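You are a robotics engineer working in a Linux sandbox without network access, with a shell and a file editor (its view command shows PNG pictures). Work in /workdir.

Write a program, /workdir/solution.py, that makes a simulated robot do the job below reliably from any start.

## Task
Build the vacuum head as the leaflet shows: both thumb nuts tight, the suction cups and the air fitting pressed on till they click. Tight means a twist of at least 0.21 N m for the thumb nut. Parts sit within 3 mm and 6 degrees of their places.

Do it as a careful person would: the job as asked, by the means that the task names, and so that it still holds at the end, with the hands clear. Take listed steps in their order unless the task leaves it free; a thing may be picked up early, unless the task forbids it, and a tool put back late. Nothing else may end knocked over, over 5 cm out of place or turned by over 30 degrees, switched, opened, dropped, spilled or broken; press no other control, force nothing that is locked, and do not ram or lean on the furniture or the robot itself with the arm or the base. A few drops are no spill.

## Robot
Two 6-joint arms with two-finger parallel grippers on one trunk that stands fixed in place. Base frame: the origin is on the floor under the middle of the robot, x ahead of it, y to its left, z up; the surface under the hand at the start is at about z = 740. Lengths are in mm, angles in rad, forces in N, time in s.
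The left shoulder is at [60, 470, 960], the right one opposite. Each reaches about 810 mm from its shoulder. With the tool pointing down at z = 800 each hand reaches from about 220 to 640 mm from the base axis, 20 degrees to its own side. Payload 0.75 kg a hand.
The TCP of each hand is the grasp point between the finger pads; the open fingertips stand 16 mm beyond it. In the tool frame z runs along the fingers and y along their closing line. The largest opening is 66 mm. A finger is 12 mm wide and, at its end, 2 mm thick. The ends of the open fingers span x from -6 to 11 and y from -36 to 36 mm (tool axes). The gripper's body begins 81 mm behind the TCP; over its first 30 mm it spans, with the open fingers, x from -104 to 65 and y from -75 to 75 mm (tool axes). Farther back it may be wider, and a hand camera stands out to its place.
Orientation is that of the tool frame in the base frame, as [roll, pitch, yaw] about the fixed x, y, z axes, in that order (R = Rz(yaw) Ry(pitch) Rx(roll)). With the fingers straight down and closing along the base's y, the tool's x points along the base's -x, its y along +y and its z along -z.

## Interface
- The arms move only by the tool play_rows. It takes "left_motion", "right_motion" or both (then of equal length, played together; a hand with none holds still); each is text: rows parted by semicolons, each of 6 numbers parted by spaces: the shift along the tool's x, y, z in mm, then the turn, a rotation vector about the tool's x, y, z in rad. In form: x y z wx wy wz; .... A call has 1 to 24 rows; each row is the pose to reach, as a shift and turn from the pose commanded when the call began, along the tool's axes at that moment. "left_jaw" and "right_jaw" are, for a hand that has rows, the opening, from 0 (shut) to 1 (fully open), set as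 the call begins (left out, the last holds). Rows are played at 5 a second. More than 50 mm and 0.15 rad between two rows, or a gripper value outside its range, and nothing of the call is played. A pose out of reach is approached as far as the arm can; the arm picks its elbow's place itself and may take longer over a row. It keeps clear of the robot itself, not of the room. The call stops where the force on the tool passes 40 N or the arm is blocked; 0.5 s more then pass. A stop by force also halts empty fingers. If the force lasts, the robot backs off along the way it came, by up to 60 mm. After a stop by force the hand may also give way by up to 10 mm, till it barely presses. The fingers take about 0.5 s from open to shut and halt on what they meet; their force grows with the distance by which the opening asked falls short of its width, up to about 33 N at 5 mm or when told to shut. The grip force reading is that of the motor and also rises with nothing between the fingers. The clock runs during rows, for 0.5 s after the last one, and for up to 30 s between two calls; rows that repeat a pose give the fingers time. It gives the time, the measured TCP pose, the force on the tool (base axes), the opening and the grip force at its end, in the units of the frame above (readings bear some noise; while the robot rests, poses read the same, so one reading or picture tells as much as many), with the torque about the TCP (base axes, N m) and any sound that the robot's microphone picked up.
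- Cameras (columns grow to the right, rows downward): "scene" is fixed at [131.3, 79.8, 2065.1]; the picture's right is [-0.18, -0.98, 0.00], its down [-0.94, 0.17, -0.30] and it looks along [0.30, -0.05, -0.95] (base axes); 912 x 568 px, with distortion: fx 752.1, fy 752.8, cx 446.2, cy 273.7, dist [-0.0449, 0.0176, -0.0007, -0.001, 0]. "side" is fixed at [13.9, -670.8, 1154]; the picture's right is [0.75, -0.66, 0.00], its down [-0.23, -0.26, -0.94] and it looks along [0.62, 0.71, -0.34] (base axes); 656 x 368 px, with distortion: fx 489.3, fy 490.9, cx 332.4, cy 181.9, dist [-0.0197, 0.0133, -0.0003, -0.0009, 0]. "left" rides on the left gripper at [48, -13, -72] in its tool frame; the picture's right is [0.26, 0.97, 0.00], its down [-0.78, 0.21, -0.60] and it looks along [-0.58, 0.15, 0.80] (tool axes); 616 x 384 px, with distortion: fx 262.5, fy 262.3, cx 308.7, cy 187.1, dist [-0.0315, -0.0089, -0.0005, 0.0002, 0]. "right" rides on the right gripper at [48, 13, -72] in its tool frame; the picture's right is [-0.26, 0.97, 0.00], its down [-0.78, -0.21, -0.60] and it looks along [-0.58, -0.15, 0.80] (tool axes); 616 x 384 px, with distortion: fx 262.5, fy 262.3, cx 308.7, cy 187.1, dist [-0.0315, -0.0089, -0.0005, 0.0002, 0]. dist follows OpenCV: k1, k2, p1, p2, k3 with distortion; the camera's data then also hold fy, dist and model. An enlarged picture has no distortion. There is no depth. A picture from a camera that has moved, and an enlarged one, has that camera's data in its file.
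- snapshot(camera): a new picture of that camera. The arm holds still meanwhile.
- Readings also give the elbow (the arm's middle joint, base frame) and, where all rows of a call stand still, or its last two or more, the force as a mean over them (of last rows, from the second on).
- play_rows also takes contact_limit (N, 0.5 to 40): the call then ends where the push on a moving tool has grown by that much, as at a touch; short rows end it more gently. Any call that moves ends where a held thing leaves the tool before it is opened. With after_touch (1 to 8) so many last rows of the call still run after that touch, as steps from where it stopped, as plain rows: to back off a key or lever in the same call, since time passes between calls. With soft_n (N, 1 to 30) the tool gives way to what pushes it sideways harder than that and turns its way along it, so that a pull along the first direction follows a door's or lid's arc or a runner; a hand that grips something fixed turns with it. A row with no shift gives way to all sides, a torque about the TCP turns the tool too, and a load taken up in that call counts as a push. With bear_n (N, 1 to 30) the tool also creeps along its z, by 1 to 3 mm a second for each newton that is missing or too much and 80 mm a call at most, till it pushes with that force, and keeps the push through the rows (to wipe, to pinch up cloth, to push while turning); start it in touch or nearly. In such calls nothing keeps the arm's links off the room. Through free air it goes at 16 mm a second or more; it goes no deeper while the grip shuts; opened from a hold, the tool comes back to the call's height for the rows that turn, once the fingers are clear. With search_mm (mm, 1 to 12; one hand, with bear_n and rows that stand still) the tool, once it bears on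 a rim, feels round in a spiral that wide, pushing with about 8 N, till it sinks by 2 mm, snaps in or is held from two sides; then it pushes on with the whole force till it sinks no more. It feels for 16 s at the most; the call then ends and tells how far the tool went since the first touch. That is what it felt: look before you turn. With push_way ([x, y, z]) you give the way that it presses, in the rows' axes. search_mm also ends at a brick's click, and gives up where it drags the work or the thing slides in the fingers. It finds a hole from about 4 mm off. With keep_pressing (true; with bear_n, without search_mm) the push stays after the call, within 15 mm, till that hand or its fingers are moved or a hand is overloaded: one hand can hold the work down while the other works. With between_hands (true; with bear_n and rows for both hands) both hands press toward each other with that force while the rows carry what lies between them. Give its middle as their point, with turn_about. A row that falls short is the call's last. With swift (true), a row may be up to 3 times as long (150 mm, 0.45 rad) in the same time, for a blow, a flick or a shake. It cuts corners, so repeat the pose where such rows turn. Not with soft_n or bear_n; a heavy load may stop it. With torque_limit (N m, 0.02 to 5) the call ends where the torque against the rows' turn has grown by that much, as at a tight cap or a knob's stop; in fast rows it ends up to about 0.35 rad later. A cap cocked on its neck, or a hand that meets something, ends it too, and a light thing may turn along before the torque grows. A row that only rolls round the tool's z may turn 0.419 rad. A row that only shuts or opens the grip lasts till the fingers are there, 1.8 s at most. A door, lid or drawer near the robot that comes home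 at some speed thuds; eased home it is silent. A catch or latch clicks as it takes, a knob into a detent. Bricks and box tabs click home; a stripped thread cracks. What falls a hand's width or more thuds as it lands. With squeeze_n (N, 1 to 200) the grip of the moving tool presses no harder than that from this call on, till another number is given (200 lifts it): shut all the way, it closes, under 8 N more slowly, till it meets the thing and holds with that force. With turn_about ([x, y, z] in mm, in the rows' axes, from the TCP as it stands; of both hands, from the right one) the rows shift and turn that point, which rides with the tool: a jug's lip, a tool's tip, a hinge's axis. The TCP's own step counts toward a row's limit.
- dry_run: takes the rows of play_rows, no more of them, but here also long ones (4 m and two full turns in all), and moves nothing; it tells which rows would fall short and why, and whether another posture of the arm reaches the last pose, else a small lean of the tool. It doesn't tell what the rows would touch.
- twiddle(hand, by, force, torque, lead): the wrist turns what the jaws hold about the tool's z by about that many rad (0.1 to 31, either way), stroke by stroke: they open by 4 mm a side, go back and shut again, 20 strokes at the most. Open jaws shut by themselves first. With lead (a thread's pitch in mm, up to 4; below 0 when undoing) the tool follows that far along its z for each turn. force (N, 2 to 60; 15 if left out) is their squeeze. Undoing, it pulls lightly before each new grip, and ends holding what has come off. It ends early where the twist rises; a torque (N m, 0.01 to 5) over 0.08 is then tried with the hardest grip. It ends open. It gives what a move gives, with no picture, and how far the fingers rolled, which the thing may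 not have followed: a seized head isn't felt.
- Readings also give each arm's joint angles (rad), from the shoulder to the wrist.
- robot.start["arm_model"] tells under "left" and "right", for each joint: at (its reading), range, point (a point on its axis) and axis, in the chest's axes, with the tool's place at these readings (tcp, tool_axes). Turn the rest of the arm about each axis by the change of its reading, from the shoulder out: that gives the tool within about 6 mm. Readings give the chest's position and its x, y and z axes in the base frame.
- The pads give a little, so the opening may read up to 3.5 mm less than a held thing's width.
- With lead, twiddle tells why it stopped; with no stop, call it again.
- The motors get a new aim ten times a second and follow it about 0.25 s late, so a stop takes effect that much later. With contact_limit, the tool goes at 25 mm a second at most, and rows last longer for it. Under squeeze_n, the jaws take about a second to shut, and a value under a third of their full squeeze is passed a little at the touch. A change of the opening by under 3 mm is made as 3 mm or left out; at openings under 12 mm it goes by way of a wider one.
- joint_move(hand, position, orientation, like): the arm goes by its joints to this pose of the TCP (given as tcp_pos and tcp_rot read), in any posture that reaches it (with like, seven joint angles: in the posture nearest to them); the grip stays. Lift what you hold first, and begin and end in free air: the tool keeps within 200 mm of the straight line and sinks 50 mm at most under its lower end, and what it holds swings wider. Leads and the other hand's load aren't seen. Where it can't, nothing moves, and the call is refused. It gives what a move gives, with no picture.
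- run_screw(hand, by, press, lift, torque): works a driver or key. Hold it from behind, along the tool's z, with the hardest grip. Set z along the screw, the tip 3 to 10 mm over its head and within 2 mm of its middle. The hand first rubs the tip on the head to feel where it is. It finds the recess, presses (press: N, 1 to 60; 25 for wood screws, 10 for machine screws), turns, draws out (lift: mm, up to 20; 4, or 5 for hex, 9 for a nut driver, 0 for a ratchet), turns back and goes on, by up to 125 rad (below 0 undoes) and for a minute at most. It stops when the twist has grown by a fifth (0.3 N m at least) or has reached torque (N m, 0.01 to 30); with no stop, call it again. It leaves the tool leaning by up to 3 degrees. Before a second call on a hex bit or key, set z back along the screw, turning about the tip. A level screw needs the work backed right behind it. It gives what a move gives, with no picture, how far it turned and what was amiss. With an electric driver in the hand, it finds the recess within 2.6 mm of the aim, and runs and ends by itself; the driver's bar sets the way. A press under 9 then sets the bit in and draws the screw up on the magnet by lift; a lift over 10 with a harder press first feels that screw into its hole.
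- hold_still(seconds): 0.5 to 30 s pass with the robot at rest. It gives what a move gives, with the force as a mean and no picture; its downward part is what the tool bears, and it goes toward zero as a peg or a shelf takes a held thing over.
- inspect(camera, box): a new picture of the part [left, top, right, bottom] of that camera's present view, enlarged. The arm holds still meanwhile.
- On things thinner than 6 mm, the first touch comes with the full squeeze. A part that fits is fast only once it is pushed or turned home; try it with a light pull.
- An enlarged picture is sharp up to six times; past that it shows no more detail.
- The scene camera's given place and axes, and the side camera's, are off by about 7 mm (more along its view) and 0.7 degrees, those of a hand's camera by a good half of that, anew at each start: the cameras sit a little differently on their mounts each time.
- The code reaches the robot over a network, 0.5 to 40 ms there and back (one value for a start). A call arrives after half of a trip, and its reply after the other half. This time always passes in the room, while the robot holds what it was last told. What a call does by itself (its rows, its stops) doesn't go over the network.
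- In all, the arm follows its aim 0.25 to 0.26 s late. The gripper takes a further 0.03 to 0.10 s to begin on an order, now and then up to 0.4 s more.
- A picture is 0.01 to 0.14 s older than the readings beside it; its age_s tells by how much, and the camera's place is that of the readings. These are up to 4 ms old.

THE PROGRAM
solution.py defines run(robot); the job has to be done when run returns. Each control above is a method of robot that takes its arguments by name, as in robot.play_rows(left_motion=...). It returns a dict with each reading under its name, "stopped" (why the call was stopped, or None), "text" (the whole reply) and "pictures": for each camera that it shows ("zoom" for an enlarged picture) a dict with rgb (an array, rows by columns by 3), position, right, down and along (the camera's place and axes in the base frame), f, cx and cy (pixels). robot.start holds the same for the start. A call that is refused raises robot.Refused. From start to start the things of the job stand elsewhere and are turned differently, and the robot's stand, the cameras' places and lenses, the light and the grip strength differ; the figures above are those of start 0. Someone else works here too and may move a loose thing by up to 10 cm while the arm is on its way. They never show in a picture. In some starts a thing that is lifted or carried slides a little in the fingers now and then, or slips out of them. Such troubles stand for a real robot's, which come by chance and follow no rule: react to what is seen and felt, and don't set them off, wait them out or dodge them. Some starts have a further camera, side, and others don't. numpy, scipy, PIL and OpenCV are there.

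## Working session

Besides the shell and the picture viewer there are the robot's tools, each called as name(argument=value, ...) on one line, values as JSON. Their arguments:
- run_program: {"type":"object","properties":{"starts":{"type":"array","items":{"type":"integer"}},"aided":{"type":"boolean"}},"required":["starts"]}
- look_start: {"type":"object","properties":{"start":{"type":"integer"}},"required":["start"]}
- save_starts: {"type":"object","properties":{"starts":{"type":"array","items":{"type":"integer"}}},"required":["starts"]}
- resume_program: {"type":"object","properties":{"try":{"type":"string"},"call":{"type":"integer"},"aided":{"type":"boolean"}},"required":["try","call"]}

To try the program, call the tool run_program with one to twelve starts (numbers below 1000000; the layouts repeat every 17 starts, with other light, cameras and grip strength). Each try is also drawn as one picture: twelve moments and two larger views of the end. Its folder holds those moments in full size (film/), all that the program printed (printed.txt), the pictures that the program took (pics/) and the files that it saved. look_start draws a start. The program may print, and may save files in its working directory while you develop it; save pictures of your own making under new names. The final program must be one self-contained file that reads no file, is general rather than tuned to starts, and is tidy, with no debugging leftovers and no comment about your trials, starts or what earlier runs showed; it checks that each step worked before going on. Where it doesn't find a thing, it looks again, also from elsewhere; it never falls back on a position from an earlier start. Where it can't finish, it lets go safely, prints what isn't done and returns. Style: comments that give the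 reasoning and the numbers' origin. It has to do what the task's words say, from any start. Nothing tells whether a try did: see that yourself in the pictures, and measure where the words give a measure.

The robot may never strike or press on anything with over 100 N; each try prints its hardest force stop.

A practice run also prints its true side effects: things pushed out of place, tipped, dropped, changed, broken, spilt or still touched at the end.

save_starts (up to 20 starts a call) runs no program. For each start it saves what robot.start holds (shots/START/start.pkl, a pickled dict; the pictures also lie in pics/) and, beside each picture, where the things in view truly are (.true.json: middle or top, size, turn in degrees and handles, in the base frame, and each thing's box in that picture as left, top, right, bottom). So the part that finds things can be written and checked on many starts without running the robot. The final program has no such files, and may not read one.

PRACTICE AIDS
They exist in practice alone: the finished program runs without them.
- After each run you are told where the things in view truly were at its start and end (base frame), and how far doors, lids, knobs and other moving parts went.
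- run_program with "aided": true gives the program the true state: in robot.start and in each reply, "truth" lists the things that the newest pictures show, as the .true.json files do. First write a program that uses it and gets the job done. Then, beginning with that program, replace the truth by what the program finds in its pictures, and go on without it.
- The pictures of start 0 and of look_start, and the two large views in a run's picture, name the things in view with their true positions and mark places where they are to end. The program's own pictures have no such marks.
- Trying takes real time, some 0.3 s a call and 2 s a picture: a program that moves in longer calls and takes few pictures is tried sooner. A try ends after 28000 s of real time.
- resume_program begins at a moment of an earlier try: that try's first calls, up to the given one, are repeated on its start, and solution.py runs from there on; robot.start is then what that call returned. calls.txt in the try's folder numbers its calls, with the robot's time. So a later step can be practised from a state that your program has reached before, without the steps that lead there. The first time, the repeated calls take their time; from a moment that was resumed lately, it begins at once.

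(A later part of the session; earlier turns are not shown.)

```bash
cd /workdir; cat dev/f_bench.py
```

```text
# ---------------------------------------------------------------- what is where

RIGID = spread(0.01, 0.001)
SEATED = spread((0.3, 0.3, 0.2), (0.4, 0.4, 0.3))  # a part in its socket or place: the fits have 0.3 mm of play
PLACED = spread((0.4, 0.4, 1.2), (0.7, 0.7, 15))   # a part on its mate, at a height that the pictures have to tell
TIP = np.array([4.0, 0.0, 15.8])                   # the middle of the fingertips, in the tool frame
FINGER_BOX = [170, 70, 450, 244]                   # of a hand's picture: where the fingertips show
CLOSE_BOX = [148, 16, 468, 216]                    # and what lies just beyond them
LAYOUT = pose((450, 0, TABLE_Z))                   # the middle of the bench
LOOSE = ("flange", "block", "keeper", "holder", "nut", "nut", "cup", "cup", "cup")
PLATES = ("block", "keeper")
ON_FOOT = np.eye(4)


class Part(Thing):
    """A part lies on the bench (base None) or at `offset` from its base: another part or a hand.
    While it is lost, it is put at the origin, where it is in nothing's way."""

    def __init__(self, kind):
        super().__init__(kind, flat_pose(0, 0, 0, -math.pi / 2))
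        self.rest = ON_FOOT  # how it lies on the bench
        self.home = None     # the base and the seat where it was last, or was about to be set
        self.lose()

    def rests(self):
        """A plate that is dropped may come to stand on its long edge."""
        on_edge = pose((0, self.shape.high[2] / 2, self.shape.high[1]), rot((math.pi / 2, 0, 0)))
        return [ON_FOOT, on_edge] if self.kind in PLATES else [ON_FOOT]

    def lay(self, doubt, spot=None):
        """On the bench, within `doubt` mm of a spot or else of where it is believed."""
        spot = self.pose @ inverse(self.rest) if spot is None else spot
        self.base, self.astray = None, False
        self.pose = self.offset = flat_pose(*spot[:2, 3], TABLE_Z, yaw_of(spot)) @ self.rest
        self.sigma = spread((doubt, doubt, 0.02), (0.01, 0.01, 8 if self.kind == "nut" else 0.6 * doubt))

    def fix(self, base, sigma, offset=None):
        self.base, self.astray, self.sigma, self.rest = base, False, sigma, ON_FOOT
        self.offset = inverse(base.pose) @ self.pose if offset is None else offset
        self.pose = base.pose @ self.offset

    def lose(self):
        self.lay(5.0, flat_pose(0, 0, 0, yaw_of(self.pose)))
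        self.astray, self.expected, self.matched = True, 0, 0

    @property
    def lost(self):
        return self.astray or isinstance(self.base, Part) and self.base.lost

    def seen(self):
        return self.support > 0.55 and self.matched > 15

    def missed(self):
        return self.support <= 0.55 and self.expected > 25


class View:
    """The joint fit of a hand and the parts to one picture of that hand's camera."""

    def __init__(self, bench, arm, picture):
        self.picture, self.hand = picture, bench.hands[arm]
        self.camera, self.screens = Thing("camera", self.hand.pose @ arm.mount), bench.fingers(arm, self.hand)
        self.parts = [part for part in bench.known() if part.base is self.hand or part.base not in bench.hands.values()]
        self.ties = [Tie(self.hand, None, arm.doubt())] + [Tie(thing, self.hand, RIGID) for thing in [self.camera] + self.screens]
        # Until a hand has seen it, the whole layout may be off by 35 mm, as the overhead camera's aim is.
        self.layout = None if bench.anchored else Thing("layout", LAYOUT)
        if self.layout:
            self.ties.append(Tie(self.layout, None, spread((20, 20, 0.01), (0.01, 0.01, 0.8))))
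        self.own = {part: Tie(part, part.base or self.layout, part.sigma) for part in self.parts}
        self.things = [tie.thing for tie in self.ties] + self.parts
        self.zoom = 1.6 if picture.f > 400 else 1.0

    def group(self, part):
        return [other for other in self.parts if part in (other, other.base)]

    def state(self):
        return [(thing, dict(vars(thing))) for thing in self.things]

    def score(self):
        return sum(part.matched for part in self.parts if part.base is not self.hand)

    def all_ties(self, parts, stiff):
        """While the search is wide, what rests on a part stays with it."""
        return self.ties + [Tie(part, part.base, RIGID, self.own[part].offset) if stiff and part.base in parts else self.own[part]
                            for part in parts]

    def fit(self, reaches, left_out=()):
        parts, screens = [part for part in self.parts if part not in left_out], self.screens + list(left_out)
        fit_edges(self.picture, self.camera, parts, self.all_ties(parts, True), screens, self.zoom * np.array(reaches))
        self.edges = fit_edges(self.picture, self.camera, parts, self.all_ties(parts, False), screens, self.zoom * np.array((2.5, 2)))

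    def fit_all(self, first):
        """Parts that fit badly are hunted for near by, and left out if that doesn't help."""
        if first:
            rigid = [Tie(part, self.own[part].base, RIGID) for part in self.parts]
            align_roughly(self.picture, self.camera, self.parts, self.screens, self.ties + rigid, 12)
        prior = self.state()
        self.fit((8, 6, 4))
        groups = [self.group(part) for part in self.parts if part.base is None]
        for group in sorted(groups, key=lambda group: -sum(part.expected for part in group)):
            if sum(part.expected for part in group) > 25 and share_matched(group) < 0.75:
                self.hunt_for(group, prior)
        missed = [part for group in groups for part in group if part.missed() or group_missed(group)]
        if missed and len(missed) < len(self.parts):
            self.fit((4,), missed)
        for group in groups:  # what rests on a part bears that part out as well
            base = next(part for part in group if part.base is None)
            base.expected, base.matched = (sum(getattr(part, name) for part in group if part is base or part not in missed)
                                           for name in ("expected", "matched"))

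    def hunt_for(self, group, prior):
        """Set out again from the group's old place, and from the hand's too unless something else bears the hand out."""
        before, score = self.state(), self.score()
        sure = any(part.support > 0.75 and part.matched > 60 and part.base is not self.hand and part not in group for part in self.parts)
        for thing, old in prior:
            if thing in group or not sure:
                thing.pose = old["pose"]
        base, steps = next(part for part in group if part.base is None), np.arange(-12, 12.1, 1.5)
        turns = grid([0], [0], np.arange(-10, 10.1, 1.25) * DEG if base.shape.radius > 20 else [0])
        held = [part for part in self.parts if part.base is self.hand]
        move = hunt(self.picture, self.camera, group, self.screens + held, base.place, turns, grid(steps, steps, (-2.5, 0, 2.5)))
        for part in group:
            part.pose = move @ part.pose
        tie = self.own[base]
        self.own[base] = Tie(base, tie.base, np.maximum(tie.sigma, np.abs(difference(base.pose, tie.offset)) * (1, 1, 0, 0, 0, 1)), tie.offset)
        self.fit((4, 3) if sure else (6, 4))
        if self.score() <= score:
            self.own[base] = tie
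            for thing, old in before:
                vars(thing).update(old)


def share_matched(parts):
    return sum(part.matched for part in parts) / max(1, sum(part.expected for part in parts))


def group_missed(parts):
    return share_matched(parts) <= 0.55 and sum(part.expected for part in parts) > 25


class Bench:
    """The parts, kept up to date by the pictures."""

    def __init__(self, robot, arms):
        self.robot, self.hands = robot, {arm: Thing("hand", arm.tool) for arm in arms}
        self.parts = [Part(kind) for kind in LOOSE]
        for x, kind, z in zip(SOCKETS, ["plunger"] * 3 + ["fitting"], (4, 4, 4, 8)):
            part = Part(kind)
            part.home = self.one("holder"), flat_pose(x, 0, z)
            part.fix(part.home[0], SEATED, part.home[1])
            self.parts.append(part)
        self.overhead = Thing("camera", Picture(robot.start["pictures"]["scene"]).pose)
        self.anchored = False  # whether a hand's picture has put the overhead camera's aim right
        self.view = None

    def all(self, kind):
        return [part for part in self.parts if part.kind == kind]

    def one(self, kind):
        return self.all(kind)[0]

    def known(self):
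        return [part for part in self.parts if not part.lost]

    def update(self):
        """Let each part follow what it rests on or is held by."""
        for arm, hand in self.hands.items():
            hand.pose = arm.tool
        for _ in range(2):
            for part in self.parts:
                part.pose = part.base.pose @ part.offset if part.base else part.offset

    def from_overhead(self):
        return Picture(self.robot.snapshot(camera="scene")["pictures"]["scene"]), self.overhead.pose

    def sightings(self, part, picture, camera_pose):
        """Where a picture may show a lost part on the bench, apart from the known ones: (score, spot, rest), likeliest first."""
        colours = colour_maps(picture, camera_pose)
        riders = [other for other in self.parts if other.base is part and part.kind == "flange"]
        # What is built on the flange hides its colour.
        own = colours[part.shape.colour] if part.shape.colour and not riders else ~colours["bench"]
        taken = [other.place[:2] for other in self.known() if other.base is None]
        found = []
        for rest in part.rests():
            solids = [apply(offset, corners) for offset, shape in [(rest, part.shape)] + [(r.offset, r.shape) for r in riders]
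                      for corners, _ in shape.solids]
            for score, spot in find_on_bench(picture, camera_pose, own, colours["bench"], solids, 5):
                if all(norm(spot[:2, 3] - place) > 15 for place in taken):
                    yaw = yaw_of(part.pose) + wrap(yaw_of(spot) - yaw_of(part.pose), math.pi)
                    found.append((score, flat_pose(*spot[:3, 3], yaw), rest))
        return sorted(found, key=lambda sighting: -sighting[0])

    def survey(self):
        """Find the loose parts in the overhead picture. Those that don't show plainly stay lost."""
        picture, camera_pose = self.from_overhead()
        for part in self.parts:
            for score, spot, rest in self.sightings(part, picture, camera_pose) if part.astray else ():
                if score > 0.62 and rest is ON_FOOT:  # a part scores over 0.7, anything else under 0.55
                    part.lay(5.0, spot)
                    break
        self.update()
        found = self.known()
        if found:
            fit_edges(picture, self.overhead, found, [Tie(part, part.base, part.sigma) for part in found], reaches=(4, 2.5, 2))
        for part in found:
            if part.base is None:
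                part.lay(4.0)  # this camera's scale is off by up to 2 %
        self.update()

    def choose(self, part, offsets, favour=0):
        """Of several ways that a part may sit, adopt the one that the last hand picture bears out best;
        the first is favoured by so many edge points. Returns the share of its edges that the picture has."""
        view, fits = self.view, []
        group = [other for other in self.parts if part in (other, other.base)]
        screens = view.screens + [other for other in view.parts if other not in group]
        for offset in offsets:
            part.offset = offset
            self.update()
            fit_edges(view.picture, view.camera, group, [Tie(other, other.base, other.sigma) for other in group],
                      screens, view.zoom * np.array((3, 2)))
            merit = sum(2 * other.matched - other.expected for other in group) + favour * (offset is offsets[0])
            fits.append((merit, share_matched(group) * (part.matched > 15), part.pose))
        _, share, part.pose = max(fits, key=lambda fit: fit[0])
        part.fix(part.base, part.sigma) if part.base else part.lay(part.sigma[0])
        self.update()
        return share

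    def fingers(self, arm, hand):
        # Pressed pads read narrower than what they hold, so a finger may lie a little farther out.
        return [Thing("finger", hand.pose @ pose((0, side * arm.width / 2, 0)), FINGERS[side]) for side in (-1, 1)]

    def calibrate(self, arm):
        """Find where the camera sits on the hand from the fingers' edges, at three openings over the bench.
        It is off by 4 mm or so, at times by 10. Returns whether it was found."""
        given, found, steps = arm.mount, [], np.arange(-13.5, 13.6, 1.5)
        for opening in (40, 20, FULL_OPENING):
            arm.jaws(opening)
            picture = Picture(self.robot.inspect(camera=arm.side, box=FINGER_BOX)["pictures"]["zoom"])
            camera, fingers = Thing("camera", given), self.fingers(arm, Thing("hand", np.eye(4)))
            camera.pose = inverse(hunt(picture, camera, fingers, [], TIP, np.zeros((1, 3)), grid(steps, steps, steps))) @ given
            fit_edges(picture, camera, fingers, [Tie(camera, None, spread(4, 0.4), given)], reaches=(16, 12, 8, 6, 4, 3))
            if min(finger.support for finger in fingers) > 0.9:  # a fit to the fingers' cut-outs gets up to 0.8
                found.append(camera.pose)
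        if found:
            arm.mount = nudged(given, np.median([difference(T, given) for T in found], 0))
        return bool(found)

    def look(self, arm, close=False):
        """Take a picture with the hand's camera, and fit the hand and the parts to it.
        Returns whether the hand's pose was found."""
        reply = self.robot.inspect(camera=arm.side, box=CLOSE_BOX) if close else self.robot.snapshot(camera=arm.side)
        picture = Picture(reply["pictures"]["zoom" if close else arm.side])
        arm.listen(reply)
        self.update()
        hand = self.hands[arm]
        if arm.held:
            self.find_in_hand(picture, arm)
        self.view = view = View(self, arm, picture)
        if not view.parts:
            return False
        view.fit_all(arm.seen_at is None)
        found = any(part.seen() and part.base is not hand for part in view.parts)
        if found:
            arm.correct(hand.pose)
            for part in view.parts:
                if part.base is None and part.seen():
                    sharper = max(0.7, 2 * part.doubt[:2].max()) if part.support > 0.75 else math.inf  # things get nudged by 0.7
                    part.lay(min(part.sigma[0], sharper))
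                elif part.base is None and view.layout:
                    part.pose = view.layout.pose @ inverse(LAYOUT) @ part.offset
                    part.lay(part.sigma[0])
                elif part.base and part.seen() and part.sigma is not SEATED:
                    part.offset = inverse(part.base.pose) @ part.pose
            if view.layout:
                self.overhead.pose, self.anchored = view.layout.pose @ inverse(LAYOUT) @ self.overhead.pose, True
        self.update()
        return found

    def find_in_hand(self, picture, arm):
        """Fit the held part alone. If that goes badly, it may have slid or swivelled between the pads."""
        hand, part = self.hands[arm], arm.held
        camera, before, fits = Thing("camera", hand.pose @ arm.mount), part.pose, []
        screens = self.fingers(arm, hand) + [p for p in self.parts if p is not part and norm(p.place - part.place) < 110]
        for again in (False, True):
            part.pose = before
            if again:
                turns, shifts = grid([0], np.arange(-15, 15.1, 1.5) * DEG, [0]), grid(range(-6, 7), [0], range(-6, 13))
                part.pose = hunt(picture, camera, [part], screens, apply(hand.pose, TIP), *(
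                    steps @ hand.pose[:3, :3].T for steps in (turns, shifts))) @ before
            fit_edges(picture, camera, [part], [Tie(part, hand, part.sigma)], screens, np.array([5, 3, 2]) * picture.f / 260)
            if part.seen():
                fits.append((part.support - 0.1 * again, again, part.pose))
                if part.support > 0.8:
                    break
        part.pose = max(fits)[2] if fits else before
        part.fix(hand, part.sigma)
```

```bash
cd /workdir; cat dev/g_hand.py dev/h_site.py
```

```text
# ---------------------------------------------------------------- taking and putting down

# Where the fingertips go on each kind of part (its own frame), and how wide it is there.
GRIPS = {"flange": ((0, BOSS_Y, FLANGE_TOP + 2.5), 22), "block": ((0, 0, 4), 44), "keeper": ((0, 0, 2), 30),
         "plunger": ((0, 0, 31), 12), "nut": ((0, 0, 3.5), 28), "cup": ((0, 0, 6), 22), "fitting": ((0, 0, 17), 16)}
# Leaning the tip ahead brings the camera lower, so that it sees the part's foot and where it is to go (degrees).
LEAST_LEAN = {"flange": 0, "block": 8, "keeper": 4, "plunger": 12, "nut": 0, "cup": 8, "fitting": 8}
CLEAR_Z = TABLE_Z + 100  # above the finished head, which is 83 mm tall


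def skin(corners, count=7):
    """Points on the lines between all corners of a convex solid."""
    a, b = np.triu_indices(len(corners), 1)
    return np.vstack([corners[a] + (corners[b] - corners[a]) * share for share in np.linspace(0, 1, count)])


FINGER_SKIN = {side: np.vstack([skin(FINGERS[side].solids[0][0], 9), FINGERS[side].solids[1][0]]) for side in (-1, 1)}
BODY_SKIN = np.vstack([grid(range(-104, 66, 13), range(-75, 76, 15), [-81]), grid([45, 57, 69], range(-36, 37, 12), [-58])])


def clearance(tool, opening, parts, above=TABLE_Z):
    """The least gap between the hand and these parts, counting their solids that reach `above` a height."""
    points = apply(tool, np.vstack([BODY_SKIN] + [FINGER_SKIN[side] + (0, side * opening / 2, 0) for side in (-1, 1)]))
    gap = 30.0
    for part in parts:
        local = apply(inverse(part.pose), points)
        local = local[((local > part.shape.low - gap) & (local < part.shape.high + gap)).all(1)]
        for corners, planes in part.shape.solids if len(local) else ():
            if apply(part.pose, corners)[:, 2].max() > above + 1:
                gap = min(gap, (local @ planes[:, :3].T + planes[:, 3]).max(1).min())
    return gap


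def bearing(arm, place):
    return math.atan2(place[1] - arm.shoulder[1], place[0] - arm.shoulder[0])


def span(arm, place):
    return norm(place[:2] - arm.shoulder[:2])


def backed(tool, distance):
    return tool @ pose((0, 0, -distance))


def grip_pose(part, heading, lean):
    """The tool's pose on a part. A leaning fingertip has one corner lower, so it is raised by as much."""
    if part.kind in PLATES:
        heading += wrap(yaw_of(part.pose) - heading, math.pi)
    turn = downward(heading, lean)
    return pose(apply(part.pose, GRIPS[part.kind][0]) + UP * 6 * math.sin(abs(lean)) - turn @ TIP, turn)


def offer(part, seat, heading, lift):
    """The tool's pose at which the held part stands upright `lift` above `seat` (base frame)."""
    if part.kind in PLATES:
        turn = rot((0, 0, heading + wrap(yaw_of(seat) - heading, math.pi)))
        ends = np.sign(part.offset[0, 0])  # the tool's x points against its heading
        return pose(seat[:3, 3] + UP * lift, turn @ np.diag([-ends, -ends, 1])) @ inverse(part.offset)
    axis = part.offset[:3, 2]
    turn = downward(heading, math.atan2(-axis[0], -axis[2]))
    turn = rot(np.cross(turn @ axis, UP)) @ turn
    return pose(seat[:3, 3] + UP * lift - turn @ part.offset[:3, 3], turn)


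class Hand:
    """What one arm does with the parts."""

    def __init__(self, arm, bench):
        self.arm, self.bench, self.parked = arm, bench, False

    def look(self, close=False):
        return self.bench.look(self.arm, close)

    def see(self, part, close=False):
        """Look, and insist on seeing this part."""
        if not (self.look(close) and part.seen()):
            part.lose()
            raise Trouble("the %s is not where it was" % part.kind)

    def lowest(self):
        """The height of the fingertips or of what hangs from them."""
        self.bench.update()
        return min([apply(self.arm.tool, TIP)[2]] + ([self.arm.held.place[2]] if self.arm.held else []))

    def travel(self, goal, opening=None):
        """Up, across above everything, and down."""
        arm, self.parked = self.arm, False
        hanging = arm.tool[2, 3] - self.lowest()
        if norm(goal[:2, 3] - arm.tool[:2, 3]) > 25 or norm(difference(goal, arm.tool)[3:]) > 0.3:
            if self.lowest() < CLEAR_Z - 5:
                arm.move(self.within_reach(shifted(arm.tool, z=CLEAR_Z - self.lowest())))
            arm.swing(self.within_reach(shifted(goal, z=max(0, CLEAR_Z + hanging - goal[2, 3]))), opening)
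        arm.move(goal, opening=opening)

    def within_reach(self, tool):
        """The pose, drawn toward the shoulder if need be."""
        inward = -rot((0, 0, bearing(self.arm, tool[:3, 3])))[:, 0]
        for distance in range(0, 301, 5):
            if self.arm.joints_for(shifted(tool, *distance * inward)) is not None:
                return shifted(tool, *distance * inward)
        return tool

    def park(self):
        """Beside the bench, out of the overhead camera's way and the other arm's."""
        if not self.parked:
            self.travel(pose((300, math.copysign(620, self.arm.shoulder[1]), 980), downward(0)))
            self.parked = True

    def view(self, part):
        """Look at a part aslant, so that heights show, with the fingertips 10 cm above its foot. Returns whether it is there."""
        tool = backed(pose(part.place + UP * 45, downward(bearing(self.arm, part.place), 0.5)), 80)
        self.travel(self.within_reach(tool))
        if self.arm.width < FULL_OPENING - 5:
            self.arm.jaws(FULL_OPENING)
        return self.look() and part.seen()

    def withdraw(self):
        """Get clear of the work after a step that went wrong."""
        arm = self.arm
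        if self.lowest() < CLEAR_Z - 5:
            if not arm.held:
                arm.relax()
                arm.jaws(min(FULL_OPENING, arm.width + 8))
            arm.move(self.within_reach(shifted(arm.tool, z=30)), step=6, free=False)

    def reaches(self, tool, bend=0.5):
        return all(self.arm.joints_for(T, bend=bend) is not None for T in (tool, backed(tool, 50)))

    def choose_grip(self, part, site=None):
        """(cost, heading, lean) of the most upright grip that is in reach and clear of the other parts,
        and if possible stays in reach while the part is slid to `site`."""
        radial, opening = bearing(self.arm, part.place), min(FULL_OPENING, GRIPS[part.kind][1] + 14)
        others = [other for other in self.bench.parts if other is not part and other is not part.base]
        headings = [yaw_of(part.pose), yaw_of(part.pose) + math.pi] if part.kind in PLATES else radial + np.arange(-120, 121, 15) * DEG
        choices = []
        for heading in headings:
            for lean in range(LEAST_LEAN[part.kind], 41, 4):
                tool = grip_pose(part, heading, lean * DEG)
                if self.reaches(tool):
                    gap = clearance(tool, opening, others)
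                    short = 0 if site is None else 1 - self.slide_end(tool, part.pose, site)[0]
                    choices.append((lean + 0.1 * abs(wrap(heading - radial)) / DEG + 6 * max(0, 8 - gap) + 100 * short, heading, lean * DEG))
                    break
        return min(choices, default=(math.inf, None, None))

    def slide_end(self, tool, start, site):
        """The share of the way from `start` to `site` that a part can be slid, and the tool's pose there.
        The part swivels a little in the fingers, so the turn is overdone by 40 %."""
        q, reached = self.arm.joints_for(tool, bend=0.1), (0.0, tool)
        for share in np.linspace(0.125, 1, 8):
            end = between(start, site, share) @ inverse(start) @ tool
            end = nudged(end, np.r_[0, 0, 1, 0, 0, 0.4 * share * difference(site, start)[5]])
            q = self.arm.joints_for(end, q, bend=0.4)
            if q is None:
                break
            reached = share, end
        return reached

    def grips(self, part):
        """The pads give by up to 3.5 mm, and a cup squashes to half its width."""
        width = GRIPS[part.kind][1]
        return (7 if part.kind == "cup" else width - 5) < self.arm.width < width + 2

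    def close_on(self, part, site=None):
        """Go down round a part and shut the fingers on it."""
        arm, (cost, *grip) = self.arm, self.choose_grip(part, site)
        if cost == math.inf:
            raise Trouble("the %s hand doesn't reach the %s" % (arm.side, part.kind))
        self.travel(backed(grip_pose(part, *grip), 70), min(FULL_OPENING, GRIPS[part.kind][1] + 16))
        self.see(part)
        above = part.shape.high[2] - GRIPS[part.kind][0][2] if part.kind != "flange" else 10
        arm.move(backed(grip_pose(part, *grip), above + 6))
        self.see(part)
        goal = grip_pose(part, *grip)
        arm.move(backed(goal, 3), step=8)
        arm.settle(goal, TIP, across=1.3, height=1.3, turn=DEG)
        arm.jaws(0)
        if not self.grips(part):
            part.lose()
            raise Trouble("the fingers missed the %s" % part.kind)

    def pick(self, part):
        arm = self.arm
        self.close_on(part)
        # While the part still stands, its height is known, so the picture tells exactly where it is in the hand.
        part.sigma = np.maximum(part.sigma, spread((2, 2, 0.2), (0.7, 0.7, 1.5 if part.kind in PLATES else 0.1)))
        self.look()
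        part.fix(self.bench.hands[arm], spread((0.7, 0.5, 0.4), (1, 1, 1 if part.kind in PLATES else 0.1)))
        arm.held = part
        arm.move(self.within_reach(shifted(arm.tool, z=30)), step=6, free=False)
        self.check_hold()

    def check_hold(self):
        part = self.arm.held
        if not self.grips(part):
            self.bench.update()
            self.arm.held = None
            part.lose()
            raise Trouble("the %s slipped out of the fingers" % part.kind)

    def let_go(self, part):
        arm = self.arm
        arm.relax()
        arm.jaws(min(FULL_OPENING, GRIPS[part.kind][1] + 8))
        arm.held = None
        arm.move(self.within_reach(backed(arm.tool, 45)), step=8)

    def put_down(self, place):
        """Set the held part on the bench."""
        arm, part = self.arm, self.arm.held
        spot, heading = flat_pose(*place, TABLE_Z, yaw_of(part.pose)), bearing(arm, place)
        self.travel(offer(part, spot, heading, 25))
        self.look()
        self.check_hold()
        arm.move(offer(part, spot, heading, 7), step=6)
        arm.sink(offer(part, spot, heading, -6), part.offset[:3, 3])
        self.bench.update()
        part.lay(3.0)
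        self.let_go(part)
        self.see(part)

    def drag(self, flange, site):
        """Slide the flange by its boss, as far toward `site` as the arm can."""
        self.close_on(flange, site)
        self.look()
        share, end = self.slide_end(self.arm.tool, flange.pose, site)
        self.arm.haul(end)
        self.let_go(flange)
        flange.lay(5.0, between(flange.pose, site, share))
        flange.lose()

    def rake(self, plate):
        """With the open fingers behind it, draw a plate that lies beyond reach 8 cm nearer, or tip one over that stands on edge."""
        arm, radial = self.arm, bearing(self.arm, plate.place)
        heading = radial + wrap(yaw_of(plate.pose) + math.pi / 2 - radial, math.pi)
        ahead, top = rot((0, 0, heading))[:, 0], 2 * (apply(plate.pose, plate.shape.middle)[2] - TABLE_Z)
        height, way = (6, 100) if plate.rest is ON_FOOT else (top - 6, 65)

        def behind(lean):
            turn, place = downward(heading, lean * DEG), apply(plate.pose, plate.shape.middle) + ahead * (plate.shape.high[1] + 20)
            return pose(np.r_[place[:2], TABLE_Z + height] - turn @ TIP, turn)

        # Past 44 degrees the hand's camera would touch the bench.
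        lean = next((lean for bend in (0.5, 0.25) for lean in range(8, 45, 4) if self.reaches(behind(lean), bend)), None)
        if lean is None:
            raise Trouble("the %s lies beyond reach" % plate.kind)
        self.travel(backed(behind(lean), 60), FULL_OPENING)
        self.see(plate)
        arm.move(shifted(behind(lean), z=top - height + 14))
        self.see(plate)
        arm.move(behind(lean), step=6)
        arm.settle(behind(lean), TIP, across=3, height=1.3, turn=3 * DEG)
        arm.haul(shifted(behind(lean), *-way * ahead))
        plate.lose()
        arm.relax()
        arm.move(shifted(arm.tool, *(8 * ahead + 50 * UP)), step=8)


# ---------------------------------------------------------------- the work site

BENCH_EDGE = 240.0  # x of the bench's near edge, with 1 cm to spare
UPRIGHT_REACH = 560.0  # from a shoulder: 606 mm of links, less what a wrist that reads 5 degrees off may need, and a bend


def outline(part):
    """Points round a part, seen from above."""
    if part.shape.radius < 20:
        return part.place[:2] + polygon(part.shape.radius, 12)
    return apply(part.pose, skin(part.shape.solids[0][0][::2], 12))[:, :2]


def flange_gap(site, points):
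    """How far points lie from the flange's bar and disc, were it at `site`."""
    local = np.abs((points - site[:2, 3]) @ site[:2, :2])
    return np.minimum(np.linalg.norm(np.maximum(local - (96, 25), 0), axis=1), np.linalg.norm(local, axis=1) - 56)


def good_site(site, left, right, margin=0.0):
    """The right hand must stand upright over both studs to turn the nuts, the left one reach the middle."""
    return (max(span(right, stud) for stud in apply(site, [(x, 0, 0) for x in STUDS])) < UPRIGHT_REACH + margin
            and span(left, site[:3, 3]) < UPRIGHT_REACH + 15 + margin
            and apply(site, SHAPES["flange"].solids[0][0])[:, 0].min() > BENCH_EDGE - margin / 2)


def choose_site(bench, left, right, turn_cost):
    """The nearest good site for the flange with room round it and on the way, and the small parts that have to make room."""
    flange = bench.one("flange")
    loose = [part for part in bench.known() if part.base is None and part is not flange]
    points = np.vstack([outline(part) for part in loose])
    owner = np.concatenate([[i] * len(outline(part)) for i, part in enumerate(loose)])
    small = np.array([part.shape.radius < 20 for part in loose])
    choices = []
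    for x, y, degrees in grid(range(290, 421, 10), range(-80, 81, 10), range(-110, 1, 5)):
        site = flat_pose(x, y, TABLE_Z, degrees * DEG)
        if good_site(site, left, right):
            way = np.min([flange_gap(between(flange.pose, site, share), points) for share in np.linspace(0.15, 1, 8)], 0)
            gaps = np.full(len(loose), 99.0)
            np.minimum.at(gaps, owner, way)
            blocking = gaps < 14
            cost = (norm(site[:2, 3] - flange.place[:2]) + abs(degrees + 45)
                    + turn_cost * abs(wrap(degrees * DEG - yaw_of(flange.pose))) / DEG + 4 * np.maximum(0, 35 - gaps[~blocking]).sum()
                    + np.where(small, 250, 2000)[blocking].sum())
            choices.append((cost, len(choices), site, [part for part, hit in zip(loose, blocking & small) if hit]))
    return min(choices)[2:]


def choose_spot(bench, part, arm, site):
    """The nearest place in easy reach where a small part is clear of the others and of the flange's way."""
    flange = bench.one("flange")
    spots = grid(range(280, 620, 10), range(-450, 451, 10), [0])[:, :2]
    gaps = cKDTree(np.vstack([outline(other) for other in bench.parts if other is not part])).query(spots)[0]
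    for share in np.linspace(0, 1, 8):
        gaps = np.minimum(gaps, flange_gap(between(flange.pose, site, share), spots) - 15)
    spans = np.linalg.norm(spots - arm.shoulder[:2], axis=1)
    costs = np.linalg.norm(spots - part.place[:2], axis=1) + 20 * np.maximum(0, 55 - gaps) + 20 * np.maximum(0, np.abs(spans - 430) - 100)
    return spots[costs.argmin()]
```

```bash
cd /workdir; cat dev/i_fit.py
```

```text
# ---------------------------------------------------------------- fitting a part to the head

# How high above its seat a part first meets its mate, and how much deeper it is surely caught.
RIMS = {"block": (STUD_TOP - FLANGE_TOP, 5), "plunger": (BLOCK_HEIGHT, 4), "keeper": (26, 8), "nut": (10.3, 2.2),
        "cup": (NIPPLE, 3), "fitting": (SPIGOT, 3)}
PUSH_FITS = ("cup", "fitting")
PUSHES = (6, 12, 17, 22, 26, 30, 33)  # N: push fits take up to 30, and the robot stops at 40


class Mating:
    """Brings the held part onto its seat, a pose in the flange's frame."""

    def __init__(self, hand, seat):
        self.hand, self.arm, self.bench, self.part = hand, hand.arm, hand.bench, hand.arm.held
        self.flange, self.seat = hand.bench.one("flange"), seat
        self.rim, self.depth = RIMS[self.part.kind]
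        self.heading = self.choose_heading()

    def choose_heading(self):
        """As near to straight out from the shoulder as leaves the opened fingers room among the other parts."""
        radial = bearing(self.arm, self.flange.place)
        if self.part.kind in PLATES:
            return radial
        others, choices = [part for part in self.bench.parts if part is not self.part], []
        above = TABLE_Z + self.seat[2, 3] + (BLOCK_HEIGHT if self.part.kind == "plunger" else 0)
        for degrees in range(-120, 121, 15):
            tools = [offer(self.part, self.flange.pose @ self.seat, radial + degrees * DEG, lift) for lift in (0, self.rim + 30)]
            if all(self.arm.joints_for(tool, bend=0.3) is not None for tool in tools):
                gap = clearance(tools[0], GRIPS[self.part.kind][1] + 8, others, above)
                choices.append((0.1 * abs(degrees) + 4 * max(0, 8 - gap), radial + degrees * DEG))
        if not choices:
            raise Trouble("the %s arm doesn't reach the %s's place" % (self.arm.side, self.part.kind))
        return min(choices)[1]

    @property
    def foot(self):
        return self.part.offset[:3, 3]

    def goal(self, lift):
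        return offer(self.part, self.flange.pose @ self.seat, self.heading, lift)

    def lift(self):
        return -self.arm.error(self.goal(0), self.foot)[2]

    def miss(self):
        return norm(self.arm.error(self.goal(0), self.foot)[:2])

    def tilt(self):
        return tilt_of(self.arm.tool @ self.part.offset)

    def look(self, close=True):
        self.hand.check_hold()
        self.hand.see(self.flange, close)

    def line_up(self):
        self.hand.travel(self.goal(self.rim + 30))
        self.look(close=False)
        self.arm.move(self.goal(self.rim + 12), step=8)
        self.look()

    def hover(self, offset=(0, 0)):
        """Come to rest just over the mate."""
        arm, turn = self.arm, (0.25 if self.part.kind in PLATES else 3) * DEG
        arm.move(shifted(self.goal(self.rim + 7), *offset), step=5)
        arm.settle(shifted(self.goal(self.rim + 4), *offset), self.foot, across=1.0, height=2.0, turn=2 * turn)
        self.look()
        arm.settle(shifted(self.goal(self.rim + 3.5), *offset), self.foot, across=0.5, height=2.0, turn=turn)

    def caught(self, leeway):
        self.flange.lay(2.5)  # it slides easily
        self.look()
        higher_end = self.lift() + STUDS[1] * self.tilt() - 2 if self.part.kind in PLATES else 0
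        return max(self.lift(), higher_end) < self.rim - self.depth + leeway and self.miss() < 3 and self.tilt() < 7 * DEG

    def back_off(self):
        self.arm.move(self.goal(self.rim + 13), step=5, free=False)
        self.look()

    def engage(self):
        """Set the part on. A round part that misses feels for its mate; a plate would swivel in the fingers
        and jam if it did, so it is set down anew, after three misses round about."""
        self.part.home = self.flange, self.seat
        for offset in [(0, 0)] * 3 + list(polygon(1.0, 4)):
            self.hover(offset)
            self.arm.sink(shifted(self.goal(self.rim - self.depth - 0.5), *offset), self.foot, self.depth + 1.2)
            if self.caught(1.0):
                return
            if self.part.kind not in PLATES and abs(self.lift() - self.rim) < 2.5:
                self.arm.search(3, 5)
                if self.caught(1.7):
                    return
            self.back_off()
        raise Trouble("the %s didn't find its way on" % self.part.kind)

    def lower(self):
        """Down to the seat, a centimetre at a time. A plate that is off centre catches on the studs where their
        thread ends: it is then lifted a little and centred again. Close to the seat a part may as well drop."""
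        arm = self.arm
        for _ in range(20):
            went = arm.sink(self.goal(max(-1.5, self.lift() - 11)), self.foot)
            self.flange.lay(2.0)
            self.look()
            if self.lift() < (1.2 if went else 7):
                return
            if not went or self.tilt() > 1.3 * DEG:
                arm.move(self.goal(self.lift() + (0 if went else 4)), step=3, free=False)
                self.look()
                arm.settle(self.goal(self.lift()), self.foot, across=0.4, turn=0.25 * DEG, tries=3, free=False)

    def press_home(self):
        """Press ever harder till it clicks."""
        for newtons in PUSHES:
            if not self.arm.clicked:
                self.arm.press(self.goal(self.lift()), self.foot, newtons)
                self.flange.lay(2.0)
                self.look()


def push(hand, part):
    """Press a part that has stopped short of its seat home with the shut fingertips:
    a plate at its higher end, between the plungers and the stud, anything else on its top."""
    arm, flange = hand.arm, part.base
    point = np.array([math.copysign(55, part.pose[2, 0]) if part.kind in PLATES else 0, 0, part.shape.high[2]])
    turn = downward(bearing(arm, part.place))

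    def goal(above):
        return pose(apply(part.pose, point) + UP * above - turn @ TIP, turn)

    hand.travel(goal(45), 0)
    hand.see(flange)
    arm.move(goal(14), step=8)
    hand.see(flange, close=True)
    arm.move(goal(7), step=5)
    arm.settle(goal(4), TIP, across=0.7, turn=3 * DEG)
    arm.sink(goal(-RIMS[part.kind][0] - 3), TIP)
    for newtons in PUSHES + (36,) if part.kind in PUSH_FITS else PUSHES[:2]:
        if not arm.clicked:
            arm.press(shifted(goal(0), z=-arm.error(goal(0), TIP)[2]), TIP, newtons)
    arm.relax()
    arm.move(shifted(arm.tool, z=30), step=8, free=False)


SWEEP = 2.4         # a stroke rolls the wrist from -SWEEP to SWEEP, which keeps it 0.6 rad off its stops
PITCH = 1.25        # of the M8 studs
NUT_OPENING = 40.0  # 6 mm clear of the nut on each side, and as much of the next plunger
TIGHT = 0.30        # N m: the 0.21 asked for, and room for the reading's error


class Screwing:
    """Runs a nut down its stud stroke by stroke, upright over it, and tightens it."""

    def __init__(self, hand, nut, seat):
        self.hand, self.arm, self.nut, self.seat, self.flange = hand, hand.arm, nut, seat, nut.base
        self.idle = []  # the twist read while the nut ran free: mostly the wrist's own friction

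    def lift(self):
        return self.nut.offset[2, 3] - self.seat[2, 3]

    def goal(self, heading, above=0.0, inset=0.0):
        """The fingertips 4 mm up the nut, whose axis lies `inset` along the tool's x."""
        place = apply(self.flange.pose, self.seat[:3, 3]) + UP * (max(0, self.lift() / 2) + 4 + TIP[2] + above)
        return pose(place, downward(heading)) @ pose((-inset, 0, 0))

    def centre(self, across, inset=0.0):
        arm = self.arm
        self.flange.lay(2.5)
        self.hand.see(self.flange, close=True)
        goal = self.goal(yaw_of(arm.tool) + math.pi, inset=inset)
        if norm(difference(goal, arm.tool)[3:]) > 1.3 * DEG:
            arm.move(goal, step=3)
        arm.settle(goal, np.array([0, 0, 10.0]), across=across, height=1.6, turn=1.0, tries=4)

    def grip(self, roll, inset=0.0):
        """Take the nut with the wrist rolled so. Returns that roll as it reads."""
        self.centre(2.0)
        self.arm.roll(roll - self.arm.q[5])
        self.centre(0.9, inset)
        self.arm.jaws(0)
        if not self.hand.grips(self.nut):
            raise Trouble("the fingers missed the nut on its stud")
        return self.arm.q[5]

    def release(self, start):
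        turned = self.arm.q[5] - start
        self.nut.offset = self.nut.offset @ flat_pose(0, 0, -min(self.lift(), turned * PITCH / (2 * math.pi)), -turned)
        self.arm.relax()
        self.arm.jaws(NUT_OPENING)

    def stroke(self):
        """Returns whether the nut ran free. Near the seat it goes slower, as a stop takes 0.25 s to act."""
        start = self.grip(-SWEEP)
        free = self.arm.roll(SWEEP - start, 0.4 if self.lift() > 2 else 0.22, torque_limit=0.15)
        if free:
            self.idle.append(self.arm.twist())
        self.release(start)
        return free

    def tighten(self):
        """Turn on by 2 degrees at a time till the mean of three readings shows the twist. The tool's axis runs along
        the pads' edge, where a hard twist would squeeze the nut out; for this short turn it can lie in their middle."""
        arm, twists = self.arm, []
        start, width = self.grip(-0.4, inset=3.0), arm.width
        while len(twists) < 20 and arm.width > width - 1.5:
            arm.roll(0.035, 0.018)
            twists.append(arm.twist() - (np.median(self.idle) if self.idle else 0.06))
            if len(twists) >= 3 and np.mean(twists[-3:]) > TIGHT:
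                break
        self.release(start)
        return np.mean(twists[-3:]) > TIGHT

    def run(self):
        arm, heading = self.arm, bearing(self.arm, self.flange.place)
        self.hand.travel(self.goal(heading, 45), NUT_OPENING)
        self.hand.see(self.flange)
        arm.move(self.goal(heading, 20), step=8)
        self.hand.see(self.flange, close=True)
        arm.move(self.goal(heading, 2), step=5)
        # The wrist's friction alone ends a stroke now and then, so well above the seat it takes two stops in a row.
        stops = int(self.lift() < 1.5)
        for _ in range(16):  # 7 mm of thread take 8 strokes
            if stops > (self.lift() > 3.5) and self.tighten():
                arm.move(shifted(arm.tool, z=30), step=8)
                return
            stops = 0 if self.stroke() else stops + 1
        raise Trouble("the nut didn't come tight")
```

```bash
cd /workdir; cat dev/j_job.py; cat dev/fa.py; cat dev/dbg.py
```

```text
# ---------------------------------------------------------------- the job

KEEPER_SEAT = FLANGE_TOP + BLOCK_HEIGHT
# The leaflet's steps in its order: the kind of part, and its seat on the flange.
STEPS = ([("block", flat_pose(0, 0, FLANGE_TOP))]
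         + [("plunger", flat_pose(x, 0, FLANGE_TOP)) for x in GUIDES[::-1]]
         + [("keeper", flat_pose(0, 0, KEEPER_SEAT))]
         + [("nut", flat_pose(x, 0, KEEPER_SEAT + KEEPER_HEIGHT)) for x in STUDS]
         + [("cup", flat_pose(x, 0, FLANGE_TOP + PLUNGER_HEIGHT - NIPPLE)) for x in GUIDES]
         + [("fitting", flat_pose(0, BOSS_Y, BOSS_TOP - SPIGOT))])
TOLERANCE = 3.0  # the task's


class Job:
    def __init__(self, robot):
        self.arms = [Arm(robot, side) for side in ("left", "right")]
        self.bench = Bench(robot, self.arms)
        self.left, self.right = self.hands = [Hand(arm, self.bench) for arm in self.arms]
        self.flange, self.done = self.bench.one("flange"), []

    def use(self, hand):
        """Only one hand is over the bench at a time."""
        for other in self.hands:
            if other is not hand:
                other.park()
        return hand

    def nearest(self, part):
        """The empty hand that is nearest to a part."""
        return self.use(min(self.hands, key=lambda hand: (hand.arm.held is not None, span(hand.arm, part.place))))

    def hand_for(self, part, site=None):
        """The empty hand with the better grip on a part; None if none reaches it."""
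        costs = [math.inf if hand.arm.held else hand.choose_grip(part, site)[0] + 0.01 * span(hand.arm, part.place)
                 for hand in self.hands]
        return self.use(self.hands[int(np.argmin(costs))]) if min(costs) < math.inf else None

    def prepare(self):
        """Survey the bench from overhead, then let each hand find its camera and itself."""
        self.use(None)
        self.bench.survey()
        for hand, side in zip(self.hands, (1, -1)):
            for x, y in ((350, 380), (290, 450), (300, 80)):
                self.use(hand).travel(pose((x, side * y, 900), downward(0)))
                if self.bench.calibrate(hand.arm):
                    break
            place = LAYOUT[:2, 3] + (-90, side * 120)
            hand.travel(pose((*place, 920), downward(bearing(hand.arm, place))))
            hand.look()
        for part in self.bench.parts:
            if part.astray or part.kind in ("flange", "holder") and not self.confirm(part):
                self.find(part)

    def confirm(self, part):
        """Look at a part on the bench from close by. Returns whether it is there.
        From afar the two ends of the flange and of the holder look alike."""
        hand = self.nearest(part)
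        if hand.view(part) and part.kind in ("flange", "holder"):
            self.bench.choose(part, [part.offset, part.offset @ flat_pose(0, 0, 0, math.pi)], favour=15)
            hand.look()
        if not part.seen():
            part.lose()
        return not part.lost

    def shows_at_home(self, part, hand):
        """Look whether a part is on the seat that is its home, and at what height. If not, it is lost."""
        seat = part.home[1]
        hand.view(part)
        hand.look(close=True)
        if self.bench.choose(part, [seat @ flat_pose(0, 0, lift) for lift in np.arange(0, RIMS[part.kind][0] + 1, 1.5)]) < 0.65:
            part.lose()
        return not part.lost

    def lookouts(self):
        """Pictures of the whole bench with their cameras' poses: from overhead, then from the hands."""
        self.use(None)
        yield self.bench.from_overhead()
        for hand, side in zip(self.hands, (1, -1)):
            for y in () if hand.arm.held else (120, 380):
                self.use(hand).travel(pose((320, side * y, 980), downward(0)), FULL_OPENING)
                hand.look()
                yield self.bench.view.picture, hand.arm.tool @ hand.arm.mount

    def find_at_home(self, part):
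        """If the part doesn't show there, its base may have been moved with it."""
        base, seat = part.home
        for _ in range(2):
            part.fix(base, PLACED, seat)
            if base.lost and not self.find(base):
                break
            if self.shows_at_home(part, self.nearest(part)):
                return True
            if self.confirm(base):
                break
        part.lose()
        return False

    def find(self, part):
        """Look for a lost part at its home, then all over the bench. Returns whether it was found."""
        if part.home and self.find_at_home(part):
            return True
        for picture, camera_pose in self.lookouts():
            for score, spot, rest in self.bench.sightings(part, picture, camera_pose)[:3]:
                if score > 0.35:
                    part.rest = rest
                    part.lay(5.0, spot)
                    self.bench.update()
                    if self.confirm(part):
                        return True
        return False

    def need(self, part):
        if part.lost and not self.find(part):
            raise Trouble("the %s can't be found" % part.kind)

    def place_flange(self):
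        """Slide the flange to where both arms can work on it, clearing small parts out of its way first."""
        for attempt in range(6):
            self.need(self.flange)
            if good_site(self.flange.pose, *self.arms, margin=15):
                return
            site, blocking = choose_site(self.bench, *self.arms, turn_cost=8 if attempt else 0.3)
            for part in blocking:
                hand = self.fetch(part)
                hand.put_down(choose_spot(self.bench, part, hand.arm, site))
            hand = self.hand_for(self.flange, site)
            if hand:
                hand.drag(self.flange, site)
        raise Trouble("the flange doesn't come within reach")

    def fetch(self, part):
        """Returns the hand that then holds the part."""
        for _ in range(4):
            self.need(part)
            hand = self.hand_for(part) if part.rest is ON_FOOT else None
            if hand:
                hand.pick(part)
                return hand
            if part.kind in PLATES:
                self.nearest(part).rake(part)
        raise Trouble("the %s can't be taken" % part.kind)

    def attach(self, part, seat):
        """Set a part on its mate and as far down as it goes; a nut stays where its thread begins."""
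        self.place_flange()
        hand = next((hand for hand in self.hands if hand.arm.held is part), None) or self.fetch(part)
        for arm in self.arms:
            arm.clicked = False
        mating = Mating(self.use(hand), seat)
        mating.line_up()
        mating.engage()
        if part.kind in PUSH_FITS:
            mating.press_home()
        elif part.kind != "nut":
            mating.lower()
        part.fix(self.flange, PLACED, seat @ flat_pose(0, 0, max(0, mating.lift())))
        hand.let_go(part)
        return hand

    def gap(self, part, hand):
        """Look how high above its seat a part has stayed."""
        self.flange.lay(2.5)
        if not self.shows_at_home(part, hand):
            raise Trouble("the %s doesn't show on the head" % part.kind)
        return part.offset[2, 3] - part.home[1][2, 3]

    def loose(self, part):
        """A push fit reaches its seat before it snaps, so only the click tells."""
        return part.kind in PUSH_FITS and not any(arm.clicked for arm in self.arms)

    def step(self, part, seat):
        self.need(self.flange)
        self.need(part)
        gap = self.gap(part, self.nearest(part) if part.base is self.flange else self.attach(part, seat))
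        if part.kind == "nut":
            self.place_flange()
            Screwing(self.use(self.right), part, seat).run()
            gap = self.gap(part, self.right)
        elif gap > TOLERANCE - 1 or self.loose(part):  # the pictures are good to 1 mm
            push(self.use(self.right), part)
            gap = self.gap(part, self.right)
        if gap > TOLERANCE or self.loose(part):
            raise Trouble("the %s is not home" % part.kind)
        part.fix(self.flange, SEATED, flat_pose(*seat[:3, 3], yaw_of(part.offset) * (part.kind == "nut")))
        self.done.append(part)

    def persist(self, action, *arguments):
        """What goes wrong mostly does so by chance, so each step gets several tries."""
        for attempt in range(7, -1, -1):
            try:
                for hand in self.hands if attempt < 7 else ():
                    hand.withdraw()
                return action(*arguments)
            except Trouble as trouble:
                if not attempt:
                    raise
                print("Trying again:", trouble)

    def build(self):
        self.persist(self.prepare)
        for kind, seat in STEPS:
            self.persist(self.step, next(part for part in self.bench.all(kind) if part not in self.done), seat)

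    def leave(self):
        """Set down what is still held, and take the hands away."""
        for hand in self.hands:
            hand.withdraw()
            if hand.arm.held:
                self.use(hand).put_down(choose_spot(self.bench, hand.arm.held, hand.arm, self.flange.pose))
        self.use(None)


def run(robot):
    job = Job(robot)
    try:
        job.build()
    except Trouble as trouble:
        print("Not finished, as %s. Not done: %s." % (trouble, ", ".join(kind for kind, _ in STEPS[len(job.done):])))
    try:
        job.persist(job.leave)
    except Trouble as trouble:
        print("The hands are not clear, as %s." % trouble)


# ---- fault injection A
_once = set()
def once(k):
    if k in _once: return False
    _once.add(k); print('The fault', k); return True
_sight = Bench.sightings
_cnt = [0]
def sightings(self, part, picture, camera_pose):
    r = _sight(self, part, picture, camera_pose)
    if part is self.all('cup')[2] and picture.width > 800: return []
    return r
Bench.sightings = sightings
_pick = Hand.pick
def pick(self, part):
    _pick(self, part)
    if part.kind in ('block', 'nut', 'cup') and once('drop ' + part.kind):
        self.arm.jaws(min(66, self.arm.width + 14)); self.arm.jaws(0); self.check_hold()
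Hand.pick = pick
_ph = Mating.press_home
def press_home(self):
    if not once('nopress ' + self.part.kind): _ph(self)
Mating.press_home = press_home
_low = Mating.lower
def lower(self):
    if not once('nolower ' + self.part.kind): _low(self)
Mating.lower = lower


# ---- debugging (not part of the final file)
import pickle as _pk, time as _tm
np.set_printoptions(precision=2, suppress=True, linewidth=220)
_N = [0]
import builtins as _b
def print(*a, **k):
    with open('trace.txt', 'a') as f: _b.print(*a, file=f)
    if a and str(a[0]).startswith(('Trying', 'Not ', 'The ')): _b.print(*a)
def _overlay(pic, edges):
    im = np.clip(pic.rgb, 0, 255).astype(np.uint8).copy()
    if edges is not None:
        for p, t, e in zip(edges.pixels, edges.trust, edges.misses()):
            c = (255, 0, 255) if t == 0 else (0, 255, 0) if abs(e) < 1.5 else (255, 255, 0)
            cv2.circle(im, tuple(int(v) for v in np.round(p * 16)), 9, c, -1, cv2.LINE_AA, 4)
    return im
_look = Bench.look
def look(self, arm, *a, **k):
    before = arm.tool.copy(); t0 = _tm.process_time()
    idx = lambda b: None if b is None else self.parts.index(b) if b in self.parts else 'hand' if b is self.hands[arm] else 'other'
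    pre = dict(parts=[(p.kind, p.offset.copy(), p.sigma.copy(), idx(p.base)) for p in self.parts], anchored=self.anchored, close=bool(a and a[0] or k.get('close')),
               tool=arm.tool.copy(), doubt=arm.doubt(), seen_at=arm.seen_at)
    r = _look(self, arm, *a, **k); _N[0] += 1
    d = difference(arm.tool, before)
    if not self.view.parts: return r
    cv2.imwrite('L%03d.jpg' % _N[0], _overlay(self.view.picture, self.view.edges)[..., ::-1], [1, 92])
    _pk.dump(dict(pre=pre, rgb=np.clip(self.view.picture.rgb, 0, 255).astype(np.uint8), K=self.view.picture.K, side=arm.side, tool=arm.tool, mount=arm.mount, width=arm.width,
                  parts=[(p.kind, p.pose, p.support, p.matched, p.base.kind if p.base else None) for p in self.parts]), open('L%03d.pkl' % _N[0], 'wb'))
    print('  L%d %s t=%.0f %.1fs %s corr' % (_N[0], arm.side[0], arm.reply['clock'], _tm.process_time()-t0, '' if r else 'FAIL'), d[:3].round(1), (d[3:] / DEG).round(1),
          ' '.join('%s%.1f/%d' % (p.kind[:2], p.support, p.matched) for p in self.parts if p.matched>10 or p.missed()),
          ('held %s %s' % (arm.held.offset[:3, 3], arm.held.offset[:2, 2] / DEG)) if arm.held else '')
    return r
Bench.look = look
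_read = Arm.read
def read(self, reply):
    _read(self, reply)
    if reply.get('stopped'): print('  STOP', reply['stopped'][:150])
    for l in reply.get('text','').split('\n'):
        if l and ': [' not in l and not l.startswith(('clock','left_','right_','chest','stopped in','stops so far')): print('  TEXT', l[:400])
Arm.read = read
_LOG = []
_play, _lose = Arm.play, Arm.lose_aim
def _rec(self, what):
    J = self.forward(self.q)[1]; w = np.r_[self.reply[self.side + '_force'], np.array(self.reply[self.side + '_ft_torque']) * 1000]
    _LOG.append(dict(what=what, side=self.side, t=self.reply['clock'], aim=self.aim.copy(), q=self.q.copy(), way=self.way.copy(), slack=self.slack.copy(), tau=J.T @ w / 1000, w=w, held=self.held and self.held.kind))
    _pk.dump(_LOG, open('log.pkl', 'wb'))
def play(self, aims, opening=None, free=True, **o):
    r = _play(self, aims, opening, free, **o); _rec(self, 'free' if free else 'touch'); return r
def lose(self):
    _rec(self, 'lost ' + str(self.reply['stopped'])[:12]); _lose(self)
Arm.play, Arm.lose_aim = play, lose
def _trace(cls, name, after=None, before=None):
    f = getattr(cls, name)
    def g(self, *a, **k):
        if before: print(before(self, *a))
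        r = f(self, *a, **k)
        if after: print(after(self, r, *a))
        return r
    setattr(cls, name, g)
def _say(what):
    def f(m, r, *a):
        A = m.arm; return '   %s%s: t %.0f lift %.1f (rim %.0f) err %s tilt %.1f F %s w %.1f' % (what, '' if r is None else ' ' + str(r), A.reply['clock'], m.lift(), m.rim,
            (A.error(m.goal(0), m.foot) * (1, 1, 1, 1 / DEG))[[0, 1, 3]].round(1), m.tilt() / DEG, A.force, A.width)
    return f
for _n in ('hover', 'caught', 'lower'): _trace(Mating, _n, _say(_n))
_ml = Mating.look
def _mlook(self, close=True):
    _ml(self, close)
    if self.lift() < self.rim - 1 or self.part.kind in ('cup', 'fitting') and self.lift() < self.rim + 1.5: print(_say('seen')(self, None))
Mating.look = _mlook
_trace(Mating, 'choose_heading', lambda m, r: '   heading %.0f' % ((r - bearing(m.arm, m.flange.place)) / DEG))
_trace(Job, 'step', before=lambda j, k, s: '== %s %s t=%.0f' % (k.kind, s[:3, 3], max(h.arm.reply['clock'] for h in j.hands)))
_trace(Job, 'attach', lambda j, r, p, s: '   attached %s at %s support %.2f/%d; flange %s %.1f' % (p.kind, p.offset[:3, 3], p.support, p.matched, j.flange.place[:2], yaw_of(j.flange.pose) / DEG))
_trace(Hand, 'close_on', lambda h, r, p, *_: '   gripped %s by %s w %.1f lean %.0f' % (p.kind, h.arm.side, h.arm.width, (math.pi - tilt_of(h.arm.tool)) / DEG))
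_trace(Job, 'find', lambda b, r, p: '   find %s %s %s %.0f' % (p.kind, r, p.place, yaw_of(p.pose) / DEG))
_trace(Job, 'confirm', lambda b, r, p: '   confirm %s %s %s %.0f' % (p.kind, r, p.place, yaw_of(p.pose) / DEG))
_trace(Job, 'gap', lambda b, r, p, h: '   gap %s %.1f' % (p.kind, r))
_trace(Bench, 'choose', lambda b, r, p, o, **k: '   choose %s %.2f %s' % (p.kind, r, p.offset[:3, 3]))
_trace(Bench, 'sightings', lambda b, r, p, *_: '   sightings %s %s' % (p.kind, ['%.2f %s%s' % (s, T[:2, 3], '' if rest is ON_FOOT else ' edge') for s, T, rest in r[:3]]))
_push = push
def push(h, p):
    print('   pushing', p.kind); _push(h, p)
_trace(Arm, 'search', lambda a, r, *_: '   searched')
_trace(Arm, 'press', lambda a, r, g, p, n: '   press %d F %s' % (n, a.force))
_trace(Hand, 'rake', lambda h, r, p: '   raked'); _trace(Hand, 'put_down', lambda h, r, p: '   put down %s' % p); _trace(Hand, 'drag', lambda h, r, f, s: '   dragged to %s %.0f' % (s[:2, 3], yaw_of(s) / DEG))
_roll = Arm.roll
def roll(self, angle, *a, **k):
    r = _roll(self, angle, *a, **k)
    if angle > 0: print('   roll %.2f %s q6 %.3f lag %.3f twist %.2f w %.1f F %s' % (angle, r, self.q[5], self.aim[5] - self.q[5], self.twist(), self.width, self.force))
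    return r
Arm.roll = roll
_trace(Screwing, 'centre', lambda s, r, a, *_: '   centre %.1f nut %s yaw %.0f err %s flange %s %.1f' % (a, s.nut.offset[:3, 3], yaw_of(s.nut.offset) / DEG, (difference(s.goal(yaw_of(s.arm.tool) + math.pi), s.arm.tool) * [1, 1, 1, 57, 57, 57])[:5].round(1), s.flange.place[:2], yaw_of(s.flange.pose) / DEG))
```

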